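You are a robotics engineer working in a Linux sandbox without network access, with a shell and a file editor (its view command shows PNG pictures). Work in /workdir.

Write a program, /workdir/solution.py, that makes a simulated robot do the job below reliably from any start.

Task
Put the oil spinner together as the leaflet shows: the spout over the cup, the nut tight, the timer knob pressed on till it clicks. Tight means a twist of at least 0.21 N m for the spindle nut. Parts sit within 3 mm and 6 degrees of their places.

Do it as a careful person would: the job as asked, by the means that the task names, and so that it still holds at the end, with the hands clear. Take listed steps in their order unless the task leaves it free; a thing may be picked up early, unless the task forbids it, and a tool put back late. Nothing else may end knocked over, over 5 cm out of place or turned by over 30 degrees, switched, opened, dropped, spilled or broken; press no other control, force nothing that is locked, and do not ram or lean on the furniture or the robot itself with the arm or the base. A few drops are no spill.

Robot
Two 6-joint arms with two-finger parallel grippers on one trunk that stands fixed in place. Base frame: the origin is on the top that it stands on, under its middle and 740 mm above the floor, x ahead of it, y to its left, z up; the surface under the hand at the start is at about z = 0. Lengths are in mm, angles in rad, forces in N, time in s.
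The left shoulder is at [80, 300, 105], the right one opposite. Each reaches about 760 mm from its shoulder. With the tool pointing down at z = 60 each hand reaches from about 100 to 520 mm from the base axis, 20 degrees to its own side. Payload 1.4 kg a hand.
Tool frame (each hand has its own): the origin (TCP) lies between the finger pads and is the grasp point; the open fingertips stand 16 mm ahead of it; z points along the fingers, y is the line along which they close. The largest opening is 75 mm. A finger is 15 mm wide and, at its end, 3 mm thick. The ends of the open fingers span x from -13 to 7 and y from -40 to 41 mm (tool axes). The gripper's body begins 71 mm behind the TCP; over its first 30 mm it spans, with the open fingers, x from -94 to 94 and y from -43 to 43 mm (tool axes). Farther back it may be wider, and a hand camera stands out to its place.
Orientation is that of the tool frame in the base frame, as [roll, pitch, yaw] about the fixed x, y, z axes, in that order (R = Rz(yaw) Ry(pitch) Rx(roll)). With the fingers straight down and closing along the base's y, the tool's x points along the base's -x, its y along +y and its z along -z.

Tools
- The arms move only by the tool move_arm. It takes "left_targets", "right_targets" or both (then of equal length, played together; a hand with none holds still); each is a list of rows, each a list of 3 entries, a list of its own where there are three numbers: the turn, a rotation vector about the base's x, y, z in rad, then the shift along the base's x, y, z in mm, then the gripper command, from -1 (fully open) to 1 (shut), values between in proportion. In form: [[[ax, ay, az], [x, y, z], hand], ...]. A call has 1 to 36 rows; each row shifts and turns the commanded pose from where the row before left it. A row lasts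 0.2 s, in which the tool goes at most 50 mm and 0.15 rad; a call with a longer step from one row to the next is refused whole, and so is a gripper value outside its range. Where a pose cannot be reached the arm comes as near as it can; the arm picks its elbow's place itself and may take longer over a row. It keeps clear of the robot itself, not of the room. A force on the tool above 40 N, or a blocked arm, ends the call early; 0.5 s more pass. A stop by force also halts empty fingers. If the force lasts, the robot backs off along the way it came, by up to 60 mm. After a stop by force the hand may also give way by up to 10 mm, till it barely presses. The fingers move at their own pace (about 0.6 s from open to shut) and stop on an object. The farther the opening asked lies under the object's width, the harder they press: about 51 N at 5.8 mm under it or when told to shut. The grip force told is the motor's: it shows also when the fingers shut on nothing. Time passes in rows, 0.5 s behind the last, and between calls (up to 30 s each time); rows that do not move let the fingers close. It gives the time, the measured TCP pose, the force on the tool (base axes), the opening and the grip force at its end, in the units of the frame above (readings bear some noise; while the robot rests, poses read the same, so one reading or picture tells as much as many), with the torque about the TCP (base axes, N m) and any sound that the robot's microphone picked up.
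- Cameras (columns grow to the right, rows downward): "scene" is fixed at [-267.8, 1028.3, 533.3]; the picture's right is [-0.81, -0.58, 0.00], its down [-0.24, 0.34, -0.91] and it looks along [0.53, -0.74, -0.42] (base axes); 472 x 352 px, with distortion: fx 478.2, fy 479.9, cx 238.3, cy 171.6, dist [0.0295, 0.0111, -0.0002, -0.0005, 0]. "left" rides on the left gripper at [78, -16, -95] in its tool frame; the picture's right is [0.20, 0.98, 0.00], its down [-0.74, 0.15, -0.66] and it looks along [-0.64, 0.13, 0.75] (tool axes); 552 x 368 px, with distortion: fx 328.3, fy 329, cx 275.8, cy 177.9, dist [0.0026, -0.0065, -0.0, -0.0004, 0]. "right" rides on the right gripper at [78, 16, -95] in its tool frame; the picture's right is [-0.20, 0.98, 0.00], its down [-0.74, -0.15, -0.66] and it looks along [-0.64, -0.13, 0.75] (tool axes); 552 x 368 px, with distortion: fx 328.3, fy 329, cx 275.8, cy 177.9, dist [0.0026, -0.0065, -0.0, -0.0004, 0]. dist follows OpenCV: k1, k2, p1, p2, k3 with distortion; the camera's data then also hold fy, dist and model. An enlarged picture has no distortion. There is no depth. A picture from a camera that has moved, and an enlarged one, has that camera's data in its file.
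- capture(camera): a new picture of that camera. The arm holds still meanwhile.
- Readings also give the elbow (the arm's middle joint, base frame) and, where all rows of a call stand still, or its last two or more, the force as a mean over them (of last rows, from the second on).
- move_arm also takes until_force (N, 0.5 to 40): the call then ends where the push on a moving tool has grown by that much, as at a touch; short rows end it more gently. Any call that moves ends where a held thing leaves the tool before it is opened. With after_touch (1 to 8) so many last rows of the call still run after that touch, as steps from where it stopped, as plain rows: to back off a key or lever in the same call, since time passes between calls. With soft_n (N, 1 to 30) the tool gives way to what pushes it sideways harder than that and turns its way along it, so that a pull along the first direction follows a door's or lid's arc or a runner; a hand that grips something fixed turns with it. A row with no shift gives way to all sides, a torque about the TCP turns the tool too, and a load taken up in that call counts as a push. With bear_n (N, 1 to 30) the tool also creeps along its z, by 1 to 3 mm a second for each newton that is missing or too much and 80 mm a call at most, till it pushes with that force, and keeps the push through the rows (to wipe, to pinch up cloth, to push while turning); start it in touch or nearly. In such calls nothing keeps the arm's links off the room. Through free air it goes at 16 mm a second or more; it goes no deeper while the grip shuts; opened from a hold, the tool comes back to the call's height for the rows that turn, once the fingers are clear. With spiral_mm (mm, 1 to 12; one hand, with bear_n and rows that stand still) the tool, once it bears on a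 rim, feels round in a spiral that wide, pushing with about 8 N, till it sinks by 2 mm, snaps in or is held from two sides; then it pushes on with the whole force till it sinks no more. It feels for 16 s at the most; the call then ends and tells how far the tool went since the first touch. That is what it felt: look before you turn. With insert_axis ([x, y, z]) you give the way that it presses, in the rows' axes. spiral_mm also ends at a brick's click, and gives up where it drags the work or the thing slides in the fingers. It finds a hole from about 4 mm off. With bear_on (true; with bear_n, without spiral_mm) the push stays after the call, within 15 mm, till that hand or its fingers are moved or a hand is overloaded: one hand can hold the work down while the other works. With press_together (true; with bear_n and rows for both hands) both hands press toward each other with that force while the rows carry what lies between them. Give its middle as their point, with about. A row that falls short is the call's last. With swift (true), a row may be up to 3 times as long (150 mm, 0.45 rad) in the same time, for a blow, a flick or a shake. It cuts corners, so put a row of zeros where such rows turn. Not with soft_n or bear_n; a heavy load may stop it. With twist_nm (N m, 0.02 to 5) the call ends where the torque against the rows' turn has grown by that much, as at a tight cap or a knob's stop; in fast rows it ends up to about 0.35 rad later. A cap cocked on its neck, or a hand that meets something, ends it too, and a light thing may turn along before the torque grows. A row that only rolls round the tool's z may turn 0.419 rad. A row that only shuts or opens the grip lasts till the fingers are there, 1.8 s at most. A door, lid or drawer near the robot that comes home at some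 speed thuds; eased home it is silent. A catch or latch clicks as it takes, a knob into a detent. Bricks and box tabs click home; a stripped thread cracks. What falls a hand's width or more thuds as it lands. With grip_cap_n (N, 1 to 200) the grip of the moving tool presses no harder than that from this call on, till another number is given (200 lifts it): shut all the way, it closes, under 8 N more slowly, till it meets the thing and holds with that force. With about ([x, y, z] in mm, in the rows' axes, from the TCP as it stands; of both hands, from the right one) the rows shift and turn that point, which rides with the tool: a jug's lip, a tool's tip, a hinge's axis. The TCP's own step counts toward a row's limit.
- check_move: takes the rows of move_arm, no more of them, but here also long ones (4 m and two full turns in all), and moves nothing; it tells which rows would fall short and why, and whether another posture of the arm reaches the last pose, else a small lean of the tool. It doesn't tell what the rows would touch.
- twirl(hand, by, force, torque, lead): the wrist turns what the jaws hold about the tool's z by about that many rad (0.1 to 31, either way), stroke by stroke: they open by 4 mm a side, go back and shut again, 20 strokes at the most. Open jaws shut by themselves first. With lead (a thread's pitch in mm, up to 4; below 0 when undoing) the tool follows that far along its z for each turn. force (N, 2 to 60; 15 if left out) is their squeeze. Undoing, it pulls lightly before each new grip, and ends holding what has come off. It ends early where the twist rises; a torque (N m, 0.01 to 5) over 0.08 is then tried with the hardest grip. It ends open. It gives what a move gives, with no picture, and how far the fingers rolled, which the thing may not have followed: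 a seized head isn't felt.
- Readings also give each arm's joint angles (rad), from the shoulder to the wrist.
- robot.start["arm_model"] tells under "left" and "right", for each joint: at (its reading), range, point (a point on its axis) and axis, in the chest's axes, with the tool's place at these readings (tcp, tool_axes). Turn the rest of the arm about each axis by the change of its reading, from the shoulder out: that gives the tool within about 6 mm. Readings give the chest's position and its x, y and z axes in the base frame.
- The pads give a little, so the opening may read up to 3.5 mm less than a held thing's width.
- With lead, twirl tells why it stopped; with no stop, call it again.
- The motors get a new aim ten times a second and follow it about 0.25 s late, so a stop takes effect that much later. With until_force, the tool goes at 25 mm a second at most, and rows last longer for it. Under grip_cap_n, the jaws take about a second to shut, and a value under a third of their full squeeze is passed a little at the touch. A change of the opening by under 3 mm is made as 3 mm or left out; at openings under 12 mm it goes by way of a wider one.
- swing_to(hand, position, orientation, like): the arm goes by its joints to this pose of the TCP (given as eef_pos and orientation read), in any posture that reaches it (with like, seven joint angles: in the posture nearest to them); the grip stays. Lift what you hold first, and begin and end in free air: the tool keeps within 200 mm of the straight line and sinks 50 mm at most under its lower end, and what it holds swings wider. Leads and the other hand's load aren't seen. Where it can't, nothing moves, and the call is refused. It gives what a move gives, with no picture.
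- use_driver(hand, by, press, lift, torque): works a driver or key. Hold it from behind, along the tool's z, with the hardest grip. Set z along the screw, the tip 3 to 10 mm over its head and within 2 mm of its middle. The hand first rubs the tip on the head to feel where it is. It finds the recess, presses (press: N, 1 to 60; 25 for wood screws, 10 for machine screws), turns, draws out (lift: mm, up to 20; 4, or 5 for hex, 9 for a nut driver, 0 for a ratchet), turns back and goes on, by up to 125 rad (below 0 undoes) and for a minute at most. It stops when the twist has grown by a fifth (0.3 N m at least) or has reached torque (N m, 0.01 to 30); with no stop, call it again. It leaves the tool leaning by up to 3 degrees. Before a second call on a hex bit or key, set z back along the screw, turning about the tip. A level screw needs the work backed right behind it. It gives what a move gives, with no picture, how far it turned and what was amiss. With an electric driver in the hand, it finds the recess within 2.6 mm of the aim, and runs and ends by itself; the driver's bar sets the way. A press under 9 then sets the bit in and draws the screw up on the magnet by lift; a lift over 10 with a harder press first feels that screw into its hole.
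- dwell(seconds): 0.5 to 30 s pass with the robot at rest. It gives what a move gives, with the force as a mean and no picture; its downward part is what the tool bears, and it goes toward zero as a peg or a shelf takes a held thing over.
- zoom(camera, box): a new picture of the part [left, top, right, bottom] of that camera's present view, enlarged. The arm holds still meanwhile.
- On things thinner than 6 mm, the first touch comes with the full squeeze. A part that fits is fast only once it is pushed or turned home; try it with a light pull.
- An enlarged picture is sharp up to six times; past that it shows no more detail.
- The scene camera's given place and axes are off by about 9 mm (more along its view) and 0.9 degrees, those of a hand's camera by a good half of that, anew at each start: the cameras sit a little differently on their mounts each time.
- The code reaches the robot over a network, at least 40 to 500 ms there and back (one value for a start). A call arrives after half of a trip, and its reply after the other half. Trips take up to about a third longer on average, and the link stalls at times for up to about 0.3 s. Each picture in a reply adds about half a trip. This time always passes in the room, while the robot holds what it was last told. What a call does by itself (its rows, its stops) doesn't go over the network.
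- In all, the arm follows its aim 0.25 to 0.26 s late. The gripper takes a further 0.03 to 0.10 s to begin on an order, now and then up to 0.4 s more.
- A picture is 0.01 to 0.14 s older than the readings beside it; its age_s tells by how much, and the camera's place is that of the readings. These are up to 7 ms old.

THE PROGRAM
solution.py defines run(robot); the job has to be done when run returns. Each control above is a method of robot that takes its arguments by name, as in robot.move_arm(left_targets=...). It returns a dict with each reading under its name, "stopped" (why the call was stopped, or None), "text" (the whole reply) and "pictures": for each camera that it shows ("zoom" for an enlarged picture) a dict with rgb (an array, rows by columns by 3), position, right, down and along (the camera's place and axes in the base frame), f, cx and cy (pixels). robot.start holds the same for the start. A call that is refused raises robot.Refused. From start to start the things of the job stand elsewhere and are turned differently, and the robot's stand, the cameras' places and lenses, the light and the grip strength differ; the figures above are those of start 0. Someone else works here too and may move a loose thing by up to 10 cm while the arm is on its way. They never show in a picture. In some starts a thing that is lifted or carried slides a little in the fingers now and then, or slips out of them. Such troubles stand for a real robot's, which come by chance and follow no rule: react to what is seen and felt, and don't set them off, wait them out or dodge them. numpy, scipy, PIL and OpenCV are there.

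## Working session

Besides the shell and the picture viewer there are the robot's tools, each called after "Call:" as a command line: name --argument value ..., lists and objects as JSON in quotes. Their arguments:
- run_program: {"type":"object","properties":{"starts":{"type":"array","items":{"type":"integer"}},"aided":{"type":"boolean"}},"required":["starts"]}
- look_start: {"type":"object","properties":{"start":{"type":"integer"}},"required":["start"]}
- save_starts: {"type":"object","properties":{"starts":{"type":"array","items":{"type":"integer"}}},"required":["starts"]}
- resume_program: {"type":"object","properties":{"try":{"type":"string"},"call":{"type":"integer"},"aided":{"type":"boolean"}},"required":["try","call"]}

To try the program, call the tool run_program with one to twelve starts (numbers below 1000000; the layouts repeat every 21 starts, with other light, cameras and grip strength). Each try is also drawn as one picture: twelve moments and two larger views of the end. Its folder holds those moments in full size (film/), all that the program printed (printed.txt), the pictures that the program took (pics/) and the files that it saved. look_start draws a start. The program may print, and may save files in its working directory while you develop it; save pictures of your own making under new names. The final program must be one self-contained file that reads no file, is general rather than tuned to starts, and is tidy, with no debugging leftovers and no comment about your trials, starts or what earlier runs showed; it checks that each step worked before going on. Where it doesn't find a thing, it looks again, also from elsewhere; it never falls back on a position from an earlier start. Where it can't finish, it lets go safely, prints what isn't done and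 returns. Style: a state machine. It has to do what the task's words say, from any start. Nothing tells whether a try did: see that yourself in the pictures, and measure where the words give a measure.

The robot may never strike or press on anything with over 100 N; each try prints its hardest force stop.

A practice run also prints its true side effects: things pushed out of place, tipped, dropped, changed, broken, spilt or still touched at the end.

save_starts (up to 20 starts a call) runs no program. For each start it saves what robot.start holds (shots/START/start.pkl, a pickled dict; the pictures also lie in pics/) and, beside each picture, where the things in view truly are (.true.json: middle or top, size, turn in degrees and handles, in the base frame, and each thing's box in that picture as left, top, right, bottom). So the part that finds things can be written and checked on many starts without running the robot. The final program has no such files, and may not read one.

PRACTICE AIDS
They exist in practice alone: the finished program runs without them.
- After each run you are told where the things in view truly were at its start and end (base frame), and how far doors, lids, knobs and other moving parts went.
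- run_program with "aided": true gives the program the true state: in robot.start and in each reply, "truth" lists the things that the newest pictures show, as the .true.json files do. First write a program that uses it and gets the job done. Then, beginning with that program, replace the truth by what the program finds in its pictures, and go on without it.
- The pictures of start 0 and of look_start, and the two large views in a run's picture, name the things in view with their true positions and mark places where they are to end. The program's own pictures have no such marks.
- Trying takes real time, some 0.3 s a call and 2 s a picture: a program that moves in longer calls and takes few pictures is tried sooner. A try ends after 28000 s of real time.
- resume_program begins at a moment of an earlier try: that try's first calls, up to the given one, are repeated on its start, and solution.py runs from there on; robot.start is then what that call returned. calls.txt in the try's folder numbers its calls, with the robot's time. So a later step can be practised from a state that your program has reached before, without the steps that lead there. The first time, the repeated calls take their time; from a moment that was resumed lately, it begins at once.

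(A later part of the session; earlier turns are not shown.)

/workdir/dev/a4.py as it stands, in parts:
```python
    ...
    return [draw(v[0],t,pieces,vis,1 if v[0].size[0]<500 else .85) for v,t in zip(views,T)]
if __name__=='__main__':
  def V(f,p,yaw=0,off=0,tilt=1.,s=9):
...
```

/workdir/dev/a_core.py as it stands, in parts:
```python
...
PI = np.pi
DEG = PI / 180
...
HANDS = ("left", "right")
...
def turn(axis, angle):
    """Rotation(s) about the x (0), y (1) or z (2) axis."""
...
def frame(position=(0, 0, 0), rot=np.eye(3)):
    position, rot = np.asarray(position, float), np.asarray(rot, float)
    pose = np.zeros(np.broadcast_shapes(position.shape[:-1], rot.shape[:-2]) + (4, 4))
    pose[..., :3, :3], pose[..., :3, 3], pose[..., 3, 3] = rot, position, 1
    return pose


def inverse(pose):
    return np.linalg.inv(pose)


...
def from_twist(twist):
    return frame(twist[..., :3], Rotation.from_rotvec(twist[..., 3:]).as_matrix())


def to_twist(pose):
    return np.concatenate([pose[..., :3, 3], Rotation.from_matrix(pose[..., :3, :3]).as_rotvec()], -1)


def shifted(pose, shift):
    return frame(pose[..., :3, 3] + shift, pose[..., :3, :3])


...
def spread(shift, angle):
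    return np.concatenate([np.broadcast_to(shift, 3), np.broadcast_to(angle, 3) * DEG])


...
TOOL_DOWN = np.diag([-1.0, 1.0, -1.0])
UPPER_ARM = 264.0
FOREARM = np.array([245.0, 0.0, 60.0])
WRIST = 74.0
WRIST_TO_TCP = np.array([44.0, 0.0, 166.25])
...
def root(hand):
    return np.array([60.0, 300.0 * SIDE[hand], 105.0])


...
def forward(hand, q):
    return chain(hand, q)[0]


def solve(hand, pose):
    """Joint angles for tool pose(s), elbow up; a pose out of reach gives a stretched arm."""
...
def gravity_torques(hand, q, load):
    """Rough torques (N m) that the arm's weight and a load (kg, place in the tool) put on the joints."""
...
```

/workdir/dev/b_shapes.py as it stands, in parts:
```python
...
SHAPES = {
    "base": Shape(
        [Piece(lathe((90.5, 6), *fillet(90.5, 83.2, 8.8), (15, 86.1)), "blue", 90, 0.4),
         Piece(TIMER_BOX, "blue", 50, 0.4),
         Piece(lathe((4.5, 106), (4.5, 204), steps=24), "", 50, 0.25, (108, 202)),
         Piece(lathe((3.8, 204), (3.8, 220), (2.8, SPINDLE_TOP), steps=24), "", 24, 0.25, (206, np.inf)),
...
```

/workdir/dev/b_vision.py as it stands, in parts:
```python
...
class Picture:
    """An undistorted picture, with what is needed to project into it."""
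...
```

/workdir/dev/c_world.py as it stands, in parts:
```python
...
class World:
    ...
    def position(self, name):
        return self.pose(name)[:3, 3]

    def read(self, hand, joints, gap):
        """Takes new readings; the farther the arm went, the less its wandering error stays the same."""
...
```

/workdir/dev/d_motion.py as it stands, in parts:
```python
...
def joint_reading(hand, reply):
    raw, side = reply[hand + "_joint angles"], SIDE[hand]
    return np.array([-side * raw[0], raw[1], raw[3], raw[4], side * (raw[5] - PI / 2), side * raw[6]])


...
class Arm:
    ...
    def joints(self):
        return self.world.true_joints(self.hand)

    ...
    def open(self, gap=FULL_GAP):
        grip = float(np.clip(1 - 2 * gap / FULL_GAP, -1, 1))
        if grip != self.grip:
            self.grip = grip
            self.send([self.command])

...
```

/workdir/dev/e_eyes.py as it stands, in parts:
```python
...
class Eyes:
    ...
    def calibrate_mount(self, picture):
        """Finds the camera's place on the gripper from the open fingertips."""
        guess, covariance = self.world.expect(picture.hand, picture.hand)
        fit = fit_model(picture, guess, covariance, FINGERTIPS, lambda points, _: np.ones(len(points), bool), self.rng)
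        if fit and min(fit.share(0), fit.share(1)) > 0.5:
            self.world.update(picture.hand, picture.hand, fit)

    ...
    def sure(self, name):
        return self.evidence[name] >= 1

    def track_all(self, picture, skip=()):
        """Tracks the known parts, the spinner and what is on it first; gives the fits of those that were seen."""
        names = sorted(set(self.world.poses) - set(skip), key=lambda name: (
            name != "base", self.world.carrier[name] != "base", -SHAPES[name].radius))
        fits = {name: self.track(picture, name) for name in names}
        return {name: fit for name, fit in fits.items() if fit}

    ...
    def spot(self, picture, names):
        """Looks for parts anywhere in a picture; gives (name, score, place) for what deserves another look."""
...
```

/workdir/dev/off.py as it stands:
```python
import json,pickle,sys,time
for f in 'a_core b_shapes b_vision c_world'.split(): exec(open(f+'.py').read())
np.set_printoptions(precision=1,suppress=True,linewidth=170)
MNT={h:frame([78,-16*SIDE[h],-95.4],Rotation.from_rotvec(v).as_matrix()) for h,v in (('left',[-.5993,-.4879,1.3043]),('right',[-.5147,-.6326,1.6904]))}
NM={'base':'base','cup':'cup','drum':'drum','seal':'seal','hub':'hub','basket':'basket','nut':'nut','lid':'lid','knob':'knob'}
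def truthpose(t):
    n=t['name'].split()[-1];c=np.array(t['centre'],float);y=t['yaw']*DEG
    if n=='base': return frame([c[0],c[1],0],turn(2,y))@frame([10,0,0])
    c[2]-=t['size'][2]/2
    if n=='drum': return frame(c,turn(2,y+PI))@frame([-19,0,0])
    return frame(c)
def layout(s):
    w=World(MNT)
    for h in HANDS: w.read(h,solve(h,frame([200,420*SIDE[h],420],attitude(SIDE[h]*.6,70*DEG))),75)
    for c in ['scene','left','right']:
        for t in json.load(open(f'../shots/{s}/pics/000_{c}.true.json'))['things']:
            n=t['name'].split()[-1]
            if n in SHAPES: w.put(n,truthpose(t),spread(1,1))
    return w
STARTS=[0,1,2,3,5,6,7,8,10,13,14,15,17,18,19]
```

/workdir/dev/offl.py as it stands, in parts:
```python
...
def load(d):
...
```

```bash
cd /workdir; cat runs/012_start2/log.txt | cut -c1-170; echo; cat runs/012_start8/log.txt | cut -c1-170 | head -120
```

```text
  mount left q0.97 s1 n58 10/10 [-1.   1.5 -1.9 -0.1 -0.1  0.1]
  mount right q0.99 s4 n56 10/10 [-4.4 -1.1 -5.5  0.2 -0.3  0.3]
== find_spinner base #6 t14
  mount left q0.96 s0 n58 10/10 [-0.8  1.5 -1.9 -0.1 -0.1  0.1]
  #9l NEW base q0.63 s0 n87 8/8/6/9/7/3/2/2 [287.7 176.4   0. ] err [ 6.5 -2.7  0. ] tilt 0.0/0 yaw -1.2
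  mount left q0.89 s0 n58 9/9 [-0.7  1.9 -2.   0.1 -0.2  0.1]
  #11l base q0.62 s2 n79 9/8/7/8/5/3/1/2  err [-0.4 -2.3  0. ] tilt 0.1/0 yaw -0.8
  #13l base q0.66 s1 n144 7/8/7/-/5/5/5/6  err [ 1.  -2.4  0. ] tilt 0.1/0 yaw -1.1
  #15l base q0.59 s4 n134 6/8/6/4/5/4/4/5  err [ 1.  -1.8  0. ] tilt 0.1/0 yaw -1.0
  #18r base q0.67 s1 n167 7/8/8/5/7/3/3/4  err [ 1.1 -1.5  0. ] tilt 0.1/0 yaw -1.0
  #20r base q0.73 s3 n124 8/9/7/-/6/3/6/4  err [ 1.2 -1.5  0. ] tilt 0.1/0 yaw -0.9
== survey base #20 t50
  #23l NEW drum q0.79 s1 n143 8/9/6 [438.9 463.1   5.5] err [-0.9 -7.3 -2.5] tilt 0.4/0 yaw -88.8
  #23l NEW hub q0.90 s0 n55 9/7 [252.  491.7   3.3] err [-2.  -0.3 -4.7] tilt 0.6/0
  #25l NEW seal q0.79 s1 n25 9/5 [ 33.2 475.3   6.6] err [ 3.8 -2.   6.6] tilt 3.6/0
  #25l NEW knob q0.80 s1 n43 7/9 [170.8 478.6   4.4] err [ 1.  -3.3  3.8] tilt 5.1/0
  #27l base q0.55 s2 n28 5/7  err [ 0.8 -2.3 -0. ] tilt 0.2/0 yaw -0.9
  #27l NEW cup q0.76 s1 n70 7/9 [244.1 607.2   4. ] err [ 5.3 -0.2 -4. ] tilt 0.9/0
  #32r NEW basket q0.79 s1 n153 7/9/5/8 [ 224.  -142.1    4.3] err [-7.7 -4.4 -3.8] tilt 2.5/0
  #32r NEW nut q0.83 s1 n31 9/-/7 [ 200.5 -277.1    6. ] err [-7.7 -4.3 -2. ] tilt 1.4/0
  #34r NEW lid q0.69 s4 n94 8/8/7 [ 486.3 -261.2    3.9] err [-3.1 -4.  -4.2] tilt 6.1/5
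== choose base #36 t95
  #39l cup q0.78 s9 n103 7/9  err [ 4.1 -1.1 -1.3] tilt 1.1/0
== fetch cup #39 t102 left lean 5 m22 rest None
  #42l cup q0.02 s1 n110 0/1 REJ 
cup: it is no longer where it lay
== recover cup #42 t106
== finish cup #42 t106
Not done: cup, drum, seal, hub, basket, nut, lid, knob
real 95s (robot 80) cpu 15 calls 44 pics 15
left arm [ -0.7  -8.6   7.8  -7.4 -11.1   5.8   0.    0.9   0.4   6.5   1.9  -0.2]
right arm [ -0.1   2.8   4.7  10.  -10.5  -9.9   0.   -0.    0.3   2.1   0.3  -0.1]

  mount left q0.79 s5 n58 8/7 [ 3.2  1.7 10.7 -0.   0.3 -0.2]
  mount right q1.00 s7 n57 10/10 [-2.6 -6.6 -4.3  0.5 -0.1 -0.1]
== find_spinner base #6 t15
  mount left q0.84 s0 n58 10/7 [ 3.2  1.9 10.7  0.   0.3 -0.2]
  mount left q0.93 s0 n58 9/10 [ 3.1  2.1 10.8  0.1  0.4 -0.2]
  #11l NEW base q0.64 s6 n123 7/8/5/6/5/2/-/5 [364.9 150.8  -0. ] err [ -5.1 -19.2  -0. ] tilt 0.0/0 yaw -4.3
  #13l base q0.78 s15 n71 8/8/8/9/3/2  err [-18.3   2.4  -0. ] tilt 0.0/0 yaw -0.8
  #15l base q0.69 s1 n129 8/8/7/-/7/2/3/5  err [-15.5   1.6  -0. ] tilt 0.1/0 yaw -0.1
  #17l base q0.64 s3 n126 8/7/6/7/5/4/2/3  err [-16.7   4.9  -0. ] tilt 0.1/0 yaw 0.6
  #20r base q0.64 s6 n165 7/5/9/6/6/4/5/5  err [-12.8  12.8   0. ] tilt 0.0/0 yaw 2.2
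  #22r base q0.74 s11 n142 9/9/7/7/7/2/6/5  err [-11.1  16.4   0. ] tilt 0.0/0 yaw 2.8
== survey base #22 t50
  #25l NEW drum q0.75 s1 n162 7/9/6 [411.6 489.1   4. ] err [-25.4  11.6  -4. ] tilt 0.5/0 yaw -92.3
  #25l NEW hub q0.82 s3 n49 9/5 [ 72.4 444.3  -1.4] err [-25.8   0.5  -1.4] tilt 2.1/0
  #25l NEW seal q0.79 s1 n57 9/5 [190.2 381.6   4.6] err [-22.9   5.6  -3.4] tilt 1.2/0
  #27l base q0.00 s0 n17 0/-/-/-/-/-/0/0 REJ 
  #29l NEW cup q0.69 s0 n84 5/9 [186.5 609.6   4.4] err [-30.6   9.6  -3.6] tilt 0.3/0
  #29l NEW knob q0.84 s2 n28 8/9 [189.9 493.8   6.4] err [-26.2   6.8  -2.2] tilt 5.0/0
  #34r NEW basket q0.92 s1 n158 10/10/6/7 [189.2 -91.2   2.6] err [-4.3  3.2 -5.4] tilt 2.4/0
  #36r NEW nut q0.78 s6 n33 8/-/7 [ 199.5 -214.4    4. ] err [ 6.2  4.4 -4. ] tilt 2.0/0
  #38r NEW lid q0.84 s0 n126 10/3/8 [ 494.6 -163.1    4.3] err [ 5.5 17.9 -3.7] tilt 0.1/0
  #40r base q0.10 s3 n70 1/0/-/-/0/6 REJ 
== choose base #40 t104
  #43l cup q0.75 s4 n110 7/8  err [-32.6   6.4  -2.5] tilt 0.6/0
== fetch cup #43 t114 left lean 35 m14 rest None
  #46l cup q0.80 s12 n92 7/9  err [-32.5   5.7   0.3] tilt 0.1/0
  #48l cup q0.77 s6 n99 7/9  err [-32.4   5.    0.6] tilt 0.2/0
  #51l cup q0.74 s5 n110 6/9  err [-32.8   5.1   1.1] tilt 0.3/0
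gap 55.0 11.5
gap 55.0 11.2
  #58l cup q0.85 s0 n96 8/10  err [-32.    4.4   1. ] tilt 0.5/1
== carry cup #58 t135
gap 55.0 10.9
  #60l base q0.15 s2 n105 0/-/4/-/1/-/0/0 REJ 
  #60l cup q0.74 s0 n94 7/8  err [-22.2  13.1  -5. ] tilt 1.8/1
  #62r base q0.02 s0 n37 0/-/-/-/-/-/1/0 REJ 
  #62r cup q0.52 s3 n57 4/9  err [-20.   13.3  -4.2] tilt 1.2/1
  #63l base q0.15 s0 n105 0/-/3/-/2/-/0/0 REJ 
  #63l cup q0.75 s0 n97 7/9  err [-19.7  13.6  -3.9] tilt 1.4/1
  #68r base q0.03 s0 n37 0/-/-/-/-/-/0/0 REJ 
  #68r cup q0.50 s2 n59 4/8  err [-20.7  13.8  -4.5] tilt 1.0/1
  #69l base q0.16 s4 n99 0/-/4/-/3/-/0/0 REJ 
  #69l cup q0.75 s0 n96 7/8  err [-20.6  13.2  -4.2] tilt 0.9/1
align [ 1.2 -3.5  0.4 -0.6 -0.1  0.9] doubt 1.81
  #71r base q0.01 s0 n35 0/-/-/-/-/-/0/0 REJ 
  #71r cup q0.40 s0 n63 5/0 REJ 
  #72l base q0.16 s2 n97 0/-/4/-/3/-/0/0 REJ 
  #72l cup q0.75 s0 n95 7/8  err [-19.4  14.2  -4. ] tilt 0.8/1
  #77r base q0.04 s4 n39 0/-/-/-/-/-/2/0 REJ 
  #77r cup q0.39 s2 n64 5/0 REJ 
  #78l base q0.17 s0 n94 0/-/3/-/5/-/0/0 REJ 
  #78l cup q0.74 s0 n95 7/8  err [-20.4  13.   -3.1] tilt 0.3/0
align [ 0.5  2.3  0.4  0.4  0.1 -0.2] doubt 1.87
  #83r base q0.01 s0 n36 0/-/-/-/-/-/0/0 REJ 
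  #83r cup q0.40 s1 n64 5/0 REJ 
  #84l base q0.17 s0 n96 0/-/3/-/5/-/1/0 REJ 
  #84l cup q0.73 s0 n95 7/8  err [-20.3  13.7  -4.2] tilt 0.5/1
align [-0.2  3.6  1.3  0.7  0.2 -0.2] doubt 1.90
  #86r base q0.09 s5 n43 1/-/-/-/-/-/0/0 REJ 
  #86r cup q0.49 s1 n63 4/7  err [-21.4  13.7  -4.3] tilt 0.4/1
  #87l base q0.18 s0 n96 0/-/3/-/6/-/0/0 REJ 
  #87l cup q0.73 s0 n96 7/8  err [-21.5  13.6  -4.2] tilt 0.4/1
  #92r base q0.01 s1 n43 0/-/-/-/-/-/0/0 REJ 
  #92r cup q0.49 s1 n62 4/7  err [-21.5  12.9  -3.6] tilt 0.5/1
  #93l base q0.18 s1 n94 0/-/3/-/6/-/0/0 REJ 
  #93l cup q0.72 s0 n96 7/8  err [-21.2  13.2  -3.5] tilt 0.7/1
align [ 0.4  3.6  1.   0.8  0.3 -0.5] doubt 1.76
  #98r base q0.03 s1 n42 0/-/-/-/-/-/0/0 REJ 
  #98r cup q0.49 s1 n64 4/7  err [-21.5  13.1  -4.1] tilt 0.2/0
  #99l base q0.20 s2 n82 0/-/5/-/6/-/0/0 REJ 
  #99l cup q0.74 s0 n96 7/8  err [-21.2  13.4  -4.1] tilt 0.2/0
align [0.2 2.4 0.4 0.2 0.1 0.1] doubt 1.75
  #104r base q0.02 s1 n42 0/-/-/-/-/-/0/0 REJ 
  #104r cup q0.47 s1 n64 4/6  err [-20.8  13.7  -3. ] tilt 0.1/0
  #105l base q0.20 s4 n80 0/-/6/-/5/-/0/0 REJ 
  #105l cup q0.74 s0 n96 7/8  err [-20.8  13.8  -3. ] tilt 0.1/0
align [-0.1  1.8  1.5  0.2 -0.1  0.3] doubt 1.73
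cup: it does not line up
== recover cup #105 t194
== finish cup #105 t194
Traceback (most recent call last):
  File "solution.py", line 1929, in run
    job=JOB[0]=Job(SPY);MAIN(job)
                        ~~~~^^^^^
  File "solution.py", line 1937, in MAIN
    def MAIN(job): job.run()
                   ~~~~~~~^^
  File "solution.py", line 1581, in run
    self.finish()
    ~~~~~~~~~~~^^
  File "solution.py", line 1918, in g
    p=self.plan;print(f'== {name} {self.part} #{SPY.n} t{SPY.t:.0f}'+(f' {p.hand} lean {np.arctan2(-p.grasp[2,0],-p.grasp[2,2])/DEG:.0f} m{p.margin:.0f} rest {None if p.r
                                                                                                                                                                          
  File "solution.py", line 1769, in finish
    arm.park()
    ~~~~~~~~^^
  File "solution.py", line 1026, in park
    raise Trouble(f"the {self.hand} arm finds no way back")
<run_path>.Trouble: the left arm finds no way back
real 172s (robot 150) cpu 23 calls 108 pics 39
left arm [20.8 -2.2 10.5 33.5 18.8 50.   0.   1.   0.5  3.1  3.4 -0.1]
right arm [ 22.4  -7.5   4.9 -36.1   7.9 -12.5   0.    0.8   1.6  -1.5  -2.   -0.1]
```

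```bash
cd /workdir/dev; cat > t10.py <<'E'
# collect fits by replay, then batch-fit arm errors with parts at their true places
from offl import *
for d in ['011_start8','011_start10','011_start1','011_start5','010_start0','010_start3','011_start7','010_start17'][int(sys.argv[1])::2]:
    D,w,e,T,pics=load('../runs/'+d);obs=[]
    upd=w.update
    def u(h,n,f): obs.append((h,n,w.joints[h].copy(),f.pose,f.information,f.vector));upd(h,n,f)
    w.update=u
    for n,(c,k,r) in enumerate(D['log']):
        if c in('start','move_arm'):
            for h in HANDS: w.read(h,joint_reading(h,r),r[h+'_finger_gap'])
        if c=='start':
            for h in HANDS: e.calibrate_mount(e.blank[h])
        if c=='capture':
            pic=Picture(k['camera'],r['pictures'][k['camera']]);e.calibrate_mount(pic);e.track_all(pic)
            e.spot(pic,[a for a in SHAPES if not e.sure(a)] if 'base' in w.poses else ['base'])
    good=[a for a in w.poses if a in T and e.sure(a) and np.linalg.norm(w.position(a)-truthpose(T[a])[:3,3])<50]
    pickle.dump((obs,{a:(truthpose(T[a]),w.pose(a)) for a in good},D['mounts']),open(f'/tmp/obs_{d}.pkl','wb'))
E
export OMP_NUM_THREADS=1 OPENBLAS_NUM_THREADS=1; (python3 t10.py 0 & python3 t10.py 1; wait)
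cat > t11.py <<'E'
from off import *
import glob
from scipy.optimize import least_squares
for f in sorted(glob.glob('/tmp/obs_*.pkl')):
    obs,T,M=pickle.load(open(f,'rb'))
    for h in HANDS:
        O=[o for o in obs if o[0]==h and (o[1]==h or o[1] in T)];names=sorted({o[1] for o in O}-{h})
        pre=[]
        for _,n,q,P,I,v in O:
            ev,V=np.linalg.eigh(I);k=ev>1e-6*1;L=(V[:,k]*np.sqrt(ev[k])).T;pre.append((L,(V[:,k].T@v)/np.sqrt(ev[k])))
        out=f'{f[9:-4]} {h[0]} n{len(O)}'
        for extra in ('','root','grav'):
            sig=np.concatenate([np.full(6,2.5*DEG),spread(6,.6),spread(10,1e-3) if extra=='root' else np.full(6,1e-6),np.full(6,1.5*DEG if extra=='grav' else 1e-6)]+[spread(.4,[.1,.1,.3]) if n=='base' else spread([.5,.5,1],[3,3,50]) for n in names])
            def res(x,full=False):
                p=x*sig;r=[x]
                for (_,n,q,P,I,v),(L,b) in zip(O,pre):
                    mt=M[h]@from_twist(p[6:12]);qq=q+p[:6]+p[18:24]*gravity_torques(h,q,(0,np.zeros(3)))
                    if n==h: pose=inverse(mt)
                    else:
                        i=names.index(n);TT=T[n][0] if n=='base' else frame(T[n][0][:3,3],T[n][1][:3,:3])
                        pose=inverse(shifted(forward(h,qq),p[12:15])@mt)@TT@from_twist(p[24+6*i:30+6*i])
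                    r.append(L@to_twist(inverse(P)@pose)-b)
                return np.concatenate(r)
            s=least_squares(res,np.zeros(len(sig)),loss='soft_l1',f_scale=3,max_nfev=12);p=s.x*sig
            out+=f' | {extra} c{2*s.cost:.0f} '+(f'{p[:6]/DEG} mnt {p[6:12]*[1,1,1,57,57,57]}' if not extra else f'{p[12:15]}' if extra=='root' else f'{p[19:24]/DEG}')
        print(out,flush=True)
E
time python3 t11.py
```

```text
010_start0 l n21 |  c942 [ 1.2  2.5 -1.5  1.5 -1.5 -1.6] mnt [-0.4 -1.9 -1.9 -0.2  0.6  0.2] | root c433 [8.6 3.6 0.3] | grav c1103 [ 0.   0.   0.1 -0.6  0. ]
010_start0 r n36 |  c862 [-0.6  0.5  0.6 -1.1  0.6 -0.9] mnt [ 0.5 -2.1 -6.  -0.5 -0.4 -0.1] | root c747 [-1.7 -2.6  0.1] | grav c1084 [ 0.1  0.2 -0.1  0.4  0. ]
010_start17 l n19 |  c1650 [ 0.2  1.6 -1.   1.1 -2.1 -1.5] mnt [-4.1  1.3  3.1 -0.2 -0.1  0.1] | root c193 [ 6.6  3.6 -4.1] | grav c554 [-0.3 -1.3  0.6 -0.6  0.2]
010_start17 r n21 |  c934 [ 0.  -0.3  0.7  1.6 -0.7  0.5] mnt [-1.9  2.3 -0.8  0.4  0.3 -0.1] | root c491 [ 6.9 -2.1 -3.2] | grav c1458 [ 0.2  0.2  0.2 -0.6 -0. ]
010_start3 l n26 |  c549 [ 0.2 -0.7  1.6 -1.4 -0.2  1.8] mnt [-0.  -4.2 12.4 -0.6  0.8  0.2] | root c472 [-0.4  4.1  3.3] | grav c612 [ 0.  -0.2  0.   1.2 -0. ]
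010_start3 r n22 |  c860 [ 0.7 -1.7  1.1 -0.3 -0.9  2.4] mnt [ 4.5 -0.2  9.1  0.1 -0.1 -0.3] | root c401 [ 0.5  2.8 -0.3] | grav c368 [ 0.3 -0.3 -0.1 -1.8  0.9]
011_start1 l n16 |  c1530 [-2.2 -1.9  0.4 -1.6  1.9  1.6] mnt [ 0.9  4.1  6.1 -0.3 -0.8 -0.6] | root c197 [-13.   -1.5   4.8] | grav c1182 [-0.9 -0.6 -2.1  2.6  0. ]
011_start1 r n22 |  c339 [ 0.1  0.5 -0.   0.9 -2.  -1.5] mnt [ 0.6 -4.5 -3.2 -0.1  0.2 -0.3] | root c163 [ 2.6 -4.6 -6.8] | grav c405 [ 0.1 -0.2  0.2 -0.2 -0. ]
011_start10 l n27 |  c3546 [ 1.9  1.4  0.5  3.7 -0.9 -3.4] mnt [-4.2  4.3 -1.9  0.6 -0.5  0.2] | root c1155 [18.2  2.2  2.5] | grav c4358 [-0.   0.3  0.3 -0.6 -0. ]
011_start10 r n22 |  c348 [-0.8 -0.1  0.7 -1.   1.1  0.1] mnt [-2.7  1.8  3.5 -0.8 -0.3 -0.2] | root c271 [-2.2 -1.2 -3.1] | grav c363 [ 0.2 -0.3  0.7  0.9 -0. ]
011_start5 l n16 |  c2091 [ 0.3  3.2 -2.8  3.1  0.2 -1.3] mnt [ 1.4  4.2 -2.4  0.8  0.9 -0.1] | root c306 [14.2 -5.2  1.8] | grav c1585 [-0.2 -0.3 -3.5 -3.3  0.1]
011_start5 r n22 |  c336 [-0.3  1.4 -1.5  1.  -0.1  2.2] mnt [-2.8 -2.3  1.6 -0.  -0.2  0.1] | root c280 [ 3.4  2.5 -2.1] | grav c432 [-0.1 -0.1 -0.2 -0.5 -0. ]
011_start7 l n24 |  c721 [0.6 0.2 0.5 0.3 0.5 0.1] mnt [-0.9  0.1  3.2  0.2  0.9  0. ] | root c354 [ 3.9  0.4 -0.1] | grav c895 [ 0.  -0.1  0.5 -0.6  0.1]
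011_start7 r n18 |  c914 [ 2.3 -0.6  1.3 -3.1 -1.1  2.7] mnt [-0.8  1.9  1.   0.4  0.4  0.3] | root c421 [-10.1  -3.3   0.1] | grav c1056 [ 0.   0.3 -0.6  0.5  0. ]
011_start8 l n27 |  c14207 [-0.7  2.3 -0.4  3.   0.9  7.2] mnt [ 3.   3.4 10.6  0.9  0.4 -0.1] | root c7996 [17.8 -1.4 -4.7] | grav c15723 [ 0.2  0.2 -0.2 -0.8 -0. ]
011_start8 r n25 |  c1273 [-0.1 -0.9  1.6 -2.6  0.5 -1.4] mnt [-3.2 -7.9 -4.6 -0.1  0.1  0.1] | root c402 [-12.3  -1.8  -3.6] | grav c755 [ 0.1  0.2 -0.2  3.2  0.1]
real	1m45.170s
user	1m45.110s
sys	0m0.028s
```

View /workdir/runs/012_start8/film.png

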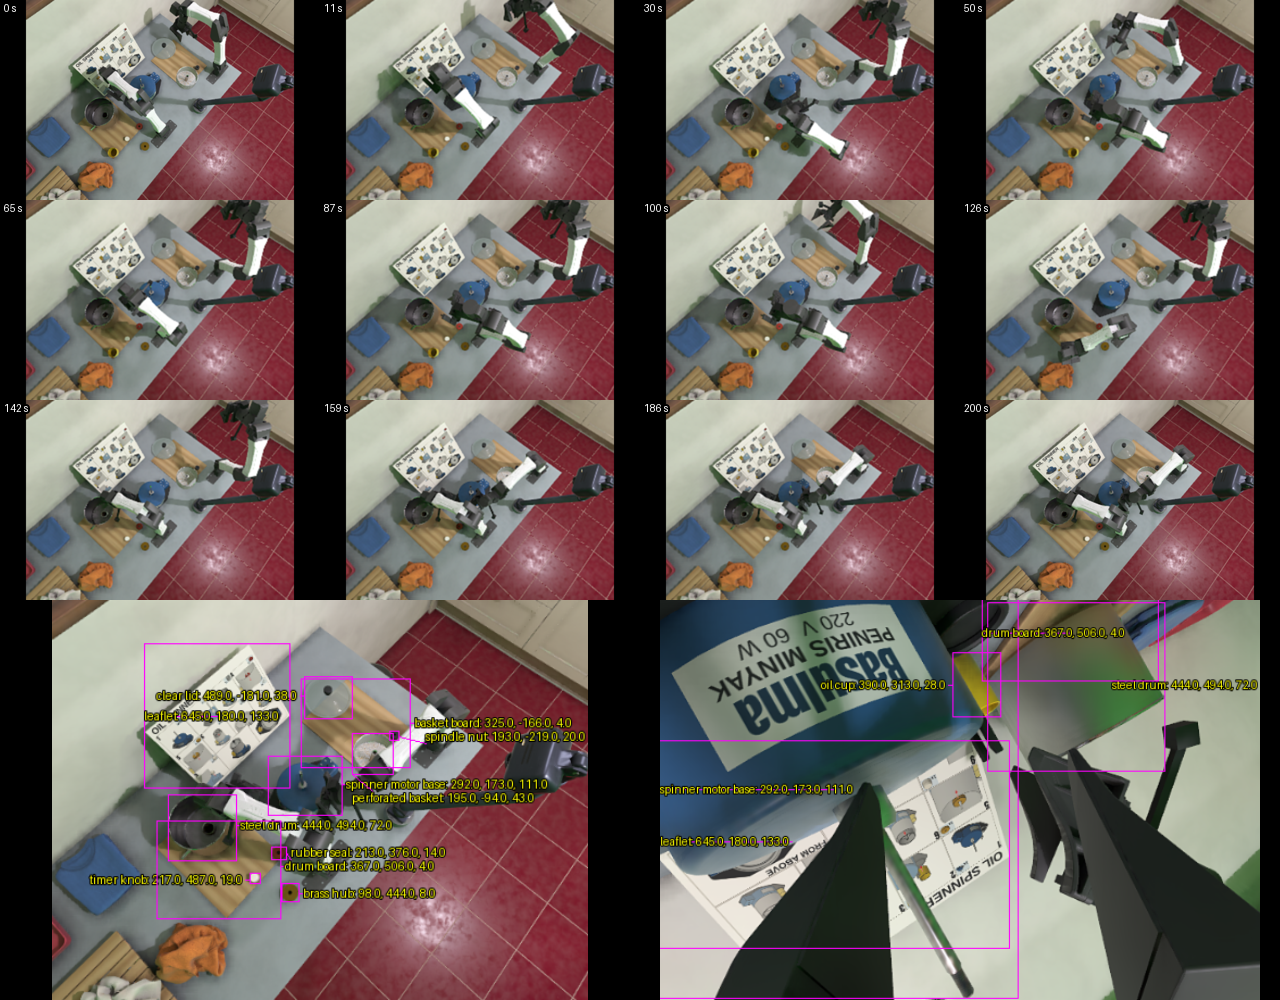

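```bash
cd /workdir/dev; cat > t12.py <<'E'
from off import *
import glob
Z=(0,np.zeros(3))
def fk2(h,q,dl):
    # dl: link errors (upper, fore x, fore z, wrist, tcp xyz)
    q=np.moveaxis(q,-1,0);plane=turn(2,q[0]);sh=root(h)+20*plane[...,0]
    el=sh+(UPPER_ARM+dl[...,0:1])*(plane@turn(1,q[1]))[...,2]
    R=plane@turn(1,q[1]+q[2]-PI/2);wr=el+R@FOREARM+R[...,0]*dl[...,1:2]
    rot=plane@turn(1,q[1]+q[2]+q[3]-PI);mid=wr-(WRIST+dl[...,2:3])*rot[...,2]
    rot=rot@turn(0,q[4])@turn(2,q[5])@TOOL_DOWN
    return frame(mid+rot@WRIST_TO_TCP,rot)
BL={'off':np.full(6,2*DEG),'mnt':spread(6,.6),'root':spread(10,1e-5),'rootr':spread(1e-4,[1.5,1.5,1e-5]),'grav':np.array([0,.1,.15,.4,.5,.5])*DEG*3,'gain':np.full(6,.03),'quad':np.full(6,.02),'link':np.array([4,4,3,0,0,0.]),'tool':spread(3,2),'back':np.full(6,.3*DEG),'sin':np.full(6,1*DEG),'cos':np.full(6,1*DEG),'sin2':np.full(6,1*DEG),'cos2':np.full(6,1*DEG)}
Q0=np.array([0,.4,1.3,.8,0,0])
def load():
  for f in sorted(glob.glob('/tmp/obs_*.pkl')):
    obs,T,M=pickle.load(open(f,'rb'))
    for h in HANDS:
        O=[o for o in obs if o[0]==h and (o[1]==h or o[1] in T)]
        yield f[9:-4]+h[0],h,O,T,M
def fit(h,O,T,M,use,wander=(0.3,.05),verbose=False):
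    names=sorted({o[1] for o in O}-{h});qs=np.unique([o[2] for o in O if o[1]!=h],axis=0)
    sig=np.concatenate([BL[k]*(k in use) for k in BL]+[spread(.4,[.1,.1,.3]) if n=='base' else spread([.5,.5,1.5],[3,3,50]) for n in names]+[spread(*wander)]*len(qs));act=np.nonzero(sig>1e-4)[0]
    pre=[]
    for _,n,q,P,I,v in O:
        ev,V=np.linalg.eigh(I);k=ev>1e-6;pre.append(((V[:,k]*np.sqrt(ev[k])).T,(V[:,k].T@v)/np.sqrt(ev[k])))
    def res(X):
        p=np.zeros((len(X),len(sig)));p[:,act]=X*sig[act];b={k:p[:,6*i:6*i+6] for i,k in enumerate(BL)};o=6*len(BL);r=[];mt=M[h]@from_twist(b['mnt']);cams={}
        for (_,n,q,P,I,v),(L,bb) in zip(O,pre):
            if n==h: pose=inverse(mt)
            else:
                j=int(np.argmin(abs(qs-q).sum(1)))
                if j not in cams:
                    qq=q+b['off']+b['grav']*gravity_torques(h,q,Z)+b['gain']*(q-Q0)+b['quad']*(q-Q0)**2+b['sin']*np.sin(q)+b['cos']*np.cos(q)+b['sin2']*np.sin(2*q)+b['cos2']*np.cos(2*q)
                    k=o+6*len(names)+6*j
                    cams[j]=frame(root(h))@from_twist(b['root']+b['rootr'])@frame(-root(h))@fk2(h,qq,b['link'])@from_twist(b['tool']+p[:,k:k+6])@mt
                i=names.index(n);TT=T[n][0] if n=='base' else frame(T[n][0][:3,3],T[n][1][:3,:3])
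                pose=inverse(cams[j])@TT@from_twist(p[:,o+6*i:o+6*i+6])
            r.append((to_twist(inverse(P)@pose)@L.T-bb)/1.5)
        return np.hstack(r)
    x=np.zeros(len(act))
    for it in range(4):
        R=res(x+1e-5*np.vstack([0*x,np.eye(len(x))]));J=(R[1:]-R[0]).T/1e-5;H=J.T@J+np.eye(len(x));dx=-np.linalg.solve(H,J.T@R[0]+x);r=R[0]+J@dx;x=x+dx
    p=np.zeros(len(sig));p[act]=x*sig[act]
    return r@r+x@x,np.linalg.slogdet(H)[1],{k:p[6*i:6*i+6] for i,k in enumerate(BL)},p[-6*len(qs):].reshape(-1,6),qs
if __name__=='__main__':
    D=list(load())
    for m in sys.argv[1:]:
        use=('off mnt '+m).split();R=[fit(*d[1:],use) for d in D]
        print(f'{m:28s} total {sum(r[0]+r[1] for r in R):.0f} chi',' '.join(f'{r[0]:.0f}' for r in R),flush=True)
E
export OMP_NUM_THREADS=1 OPENBLAS_NUM_THREADS=1; time (python3 t12.py '' root 'root rootr' grav gain 'gain root' 'root link' 'root tool' & python3 t12.py 'root grav' 'root gain quad' 'gain quad' 'root sin cos' 'root sin2 cos2' 'sin2 cos2' 'root rootr grav gain link tool sin2 cos2' ; wait)
```

```text
                             total 35840 chi 296 315 348 282 209 274 501 131 1814 132 1081 145 311 389 26711 481
root grav                    total 29665 chi 74 222 81 156 134 185 52 81 324 91 66 88 180 104 24861 102
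root                         total 30174 chi 86 271 83 175 136 228 59 84 363 111 76 92 212 141 25284 115
root gain quad               total 28508 chi 55 158 61 114 111 153 24 71 278 60 57 65 140 86 23684 80
root rootr                   total 28694 chi 75 231 74 128 111 174 51 76 361 111 70 78 131 134 23999 106
gain quad                    total 31106 chi 106 185 233 185 129 220 94 93 757 72 212 78 153 268 24959 249
grav                         total 34741 chi 246 246 306 258 196 241 482 126 1736 104 765 130 305 338 26307 315
root sin cos                 total 28301 chi 59 163 68 122 114 161 31 75 289 71 59 65 154 87 23614 85
gain                         total 32580 chi 184 248 252 212 142 231 142 123 1062 105 314 98 200 309 25795 283
root sin2 cos2               total 26998 chi 51 148 71 114 100 154 24 69 282 63 52 62 132 84 22256 84
gain root                    total 29254 chi 71 223 66 133 121 165 51 78 317 83 61 83 175 104 24337 93
sin2 cos2                    total 30197 chi 91 178 208 156 117 213 102 87 742 71 296 67 176 263 24146 232
root link                    total 29916 chi 83 266 72 157 125 223 56 83 338 93 69 85 187 115 25110 104
root rootr grav gain link tool sin2 cos2 total 21241 chi 39 87 38 65 69 85 18 54 258 39 29 38 55 57 16414 65
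root tool                    total 28956 chi 71 230 73 161 130 187 47 81 357 87 54 82 183 130 24048 112
real	0m2.954s
user	0m5.589s
sys	0m0.092s
```

```bash
cd /workdir/dev; cat > t13.py <<'E'
from t12 import *
D=list(load())
for n,h,O,T,M in D:
    if n.endswith('8l'): O[:]=[o for o in O if o[1] not in('basket','nut','lid')]
    if n.endswith('10l') or n.endswith('0r'): O[:]=[o for o in O if o[1] not in ('nut',)]
    c,_,b,wd,qs=fit(h,O,T,M,'off mnt root rootr'.split())
    print(f'{n:14s} chi {c:.0f} n{len(qs)} off',b['off']/DEG,'root',b['root'][:3],b['rootr'][3:5]/DEG,'mnt',b['mnt']*[1,1,1,57,57,57])
for m in ['root','root rootr','root grav','root gain','root rootr grav','root rootr grav gain','root rootr grav sin2 cos2','root rootr grav tool','root rootr grav link','root rootr grav gain quad link tool sin2 cos2']:
  print(f'{m:48s}',[int(sum(sum(fit(*d[1:],('off mnt '+m).split(),wd)[:2]) for d in D)) for wd in ((.3,.05),(.3,.15),(.6,.1),(.6,.25),(1.2,.15))])
E
export OMP_NUM_THREADS=1 OPENBLAS_NUM_THREADS=1; python3 t13.py
```

```text
010_start0l    chi 75 n7 off [ 0.7  1.2 -1.1  2.3 -1.7 -1.5] root [ 7.8  2.  -6.7] [-0.  -0.7] mnt [-0.8 -2.2 -2.  -0.4  0.7  0.1]
010_start0r    chi 218 n10 off [-0.5  0.5  0.2 -0.9  0.5 -1.1] root [-2.5 -1.1  0.6] [-0.7 -0.6] mnt [ 0.3 -1.7 -6.  -0.3 -0.4 -0.2]
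010_start17l   chi 74 n9 off [ 0.4 -0.  -0.2  1.5 -3.2 -2.5] root [ 5.5  3.8 -7.4] [-0.1 -0.7] mnt [-4.7  0.3  3.1 -0.6  0.1  0.1]
010_start17r   chi 128 n8 off [ 0.5  0.3 -0.4  2.5 -0.3 -0.1] root [ 5.9 -1.8 -6.3] [-0.1 -1.3] mnt [-2.2  2.3 -0.8  0.2  0.4 -0.7]
010_start3l    chi 111 n9 off [-0.2  0.5  0.9 -1.2 -0.1  2. ] root [-2.2  3.5 -1. ] [ 0. -1.] mnt [-0.  -3.8 12.5 -0.4  0.8  0.2]
010_start3r    chi 174 n8 off [ 0.1 -0.7  0.8 -0.3 -0.8  2.6] root [-2.   3.8 -4.8] [-0.3 -1.2] mnt [ 4.9 -0.8  9.1 -0.1 -0.2 -0.2]
011_start1l    chi 51 n6 off [-0.4  0.8  0.5 -3.6  0.6  1.5] root [-13.7  -1.2   1.8] [-0.3 -0.7] mnt [ 1.   3.5  6.1 -0.5 -0.8 -0.6]
011_start1r    chi 76 n8 off [ 0.3  0.1 -0.7  1.4 -1.5 -1.7] root [ 3.2 -4.2 -6.2] [-0.3 -0.5] mnt [ 0.5 -4.3 -3.2  0.   0.2 -0.3]
011_start10l   chi 361 n9 off [ 0.1  0.6 -1.1  6.6 -1.7 -1.8] root [ 22.8   3.8 -11.9] [-0.3 -0.2] mnt [-4.8  3.1 -1.9  0.  -0.3  0.2]
011_start10r   chi 111 n8 off [-0.7  0.1 -0.3 -0.4  1.  -0. ] root [-1.6 -0.8 -2.9] [-0. -0.] mnt [-2.6  1.9  3.5 -0.7 -0.3 -0.2]
011_start5l    chi 70 n7 off [ 0.3  0.7 -0.7  3.5  0.8 -2. ] root [13.9 -5.7 -6.2] [-0.  -0.6] mnt [ 1.7  2.4 -2.8  0.   0.8 -0.3]
011_start5r    chi 78 n8 off [-0.4  0.9 -0.4  0.5 -0.3  2. ] root [ 1.4  3.  -2.9] [ 0.1 -0.8] mnt [-2.9 -2.5  1.5 -0.1 -0.2  0.1]
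011_start7l    chi 131 n8 off [ 0.2  1.1 -0.1  0.8  0.8  0.3] root [ 1.2  0.7 -6.5] [-0.3 -1.8] mnt [-0.8 -0.1  3.1  0.1  0.9  0. ]
011_start7r    chi 134 n8 off [ 1.  -0.4  0.1 -2.9 -1.   2.2] root [-11.3  -0.9  -0.3] [-0.8 -0.1] mnt [-0.8  2.2  0.9  0.5  0.4  0.2]
011_start8l    chi 223 n9 off [-0.3  0.3  0.3  4.2  1.8  4.9] root [16.9 -1.  -6.2] [-0.  -0.7] mnt [ 2.4  3.2 11.   0.7  0.7 -0.2]
011_start8r    chi 106 n8 off [-0.8 -0.  -1.4 -1.9  0.9 -1.5] root [-12.9  -1.5  -6.8] [-0.6  0.1] mnt [-2.4 -8.  -4.2 -0.2 -0.2  0. ]
root                                             [5082, 4692, 4650, 4517, 4494]
root rootr                                       [4874, 4540, 4504, 4428, 4413]
root grav                                        [4987, 4711, 4670, 4572, 4534]
root gain                                        [5072, 4827, 4777, 4695, 4647]
root rootr grav                                  [4809, 4582, 4549, 4499, 4476]
root rootr grav gain                             [4904, 4747, 4716, 4684, 4656]
root rootr grav sin2 cos2                        [4755, 4690, 4679, 4669, 4665]
root rootr grav tool                             [4843, 4654, 4639, 4597, 4594]
root rootr grav link                             [4788, 4601, 4568, 4525, 4501]
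root rootr grav gain quad link tool sin2 cos2    [4961, 4938, 4938, 4940, 4950]
```

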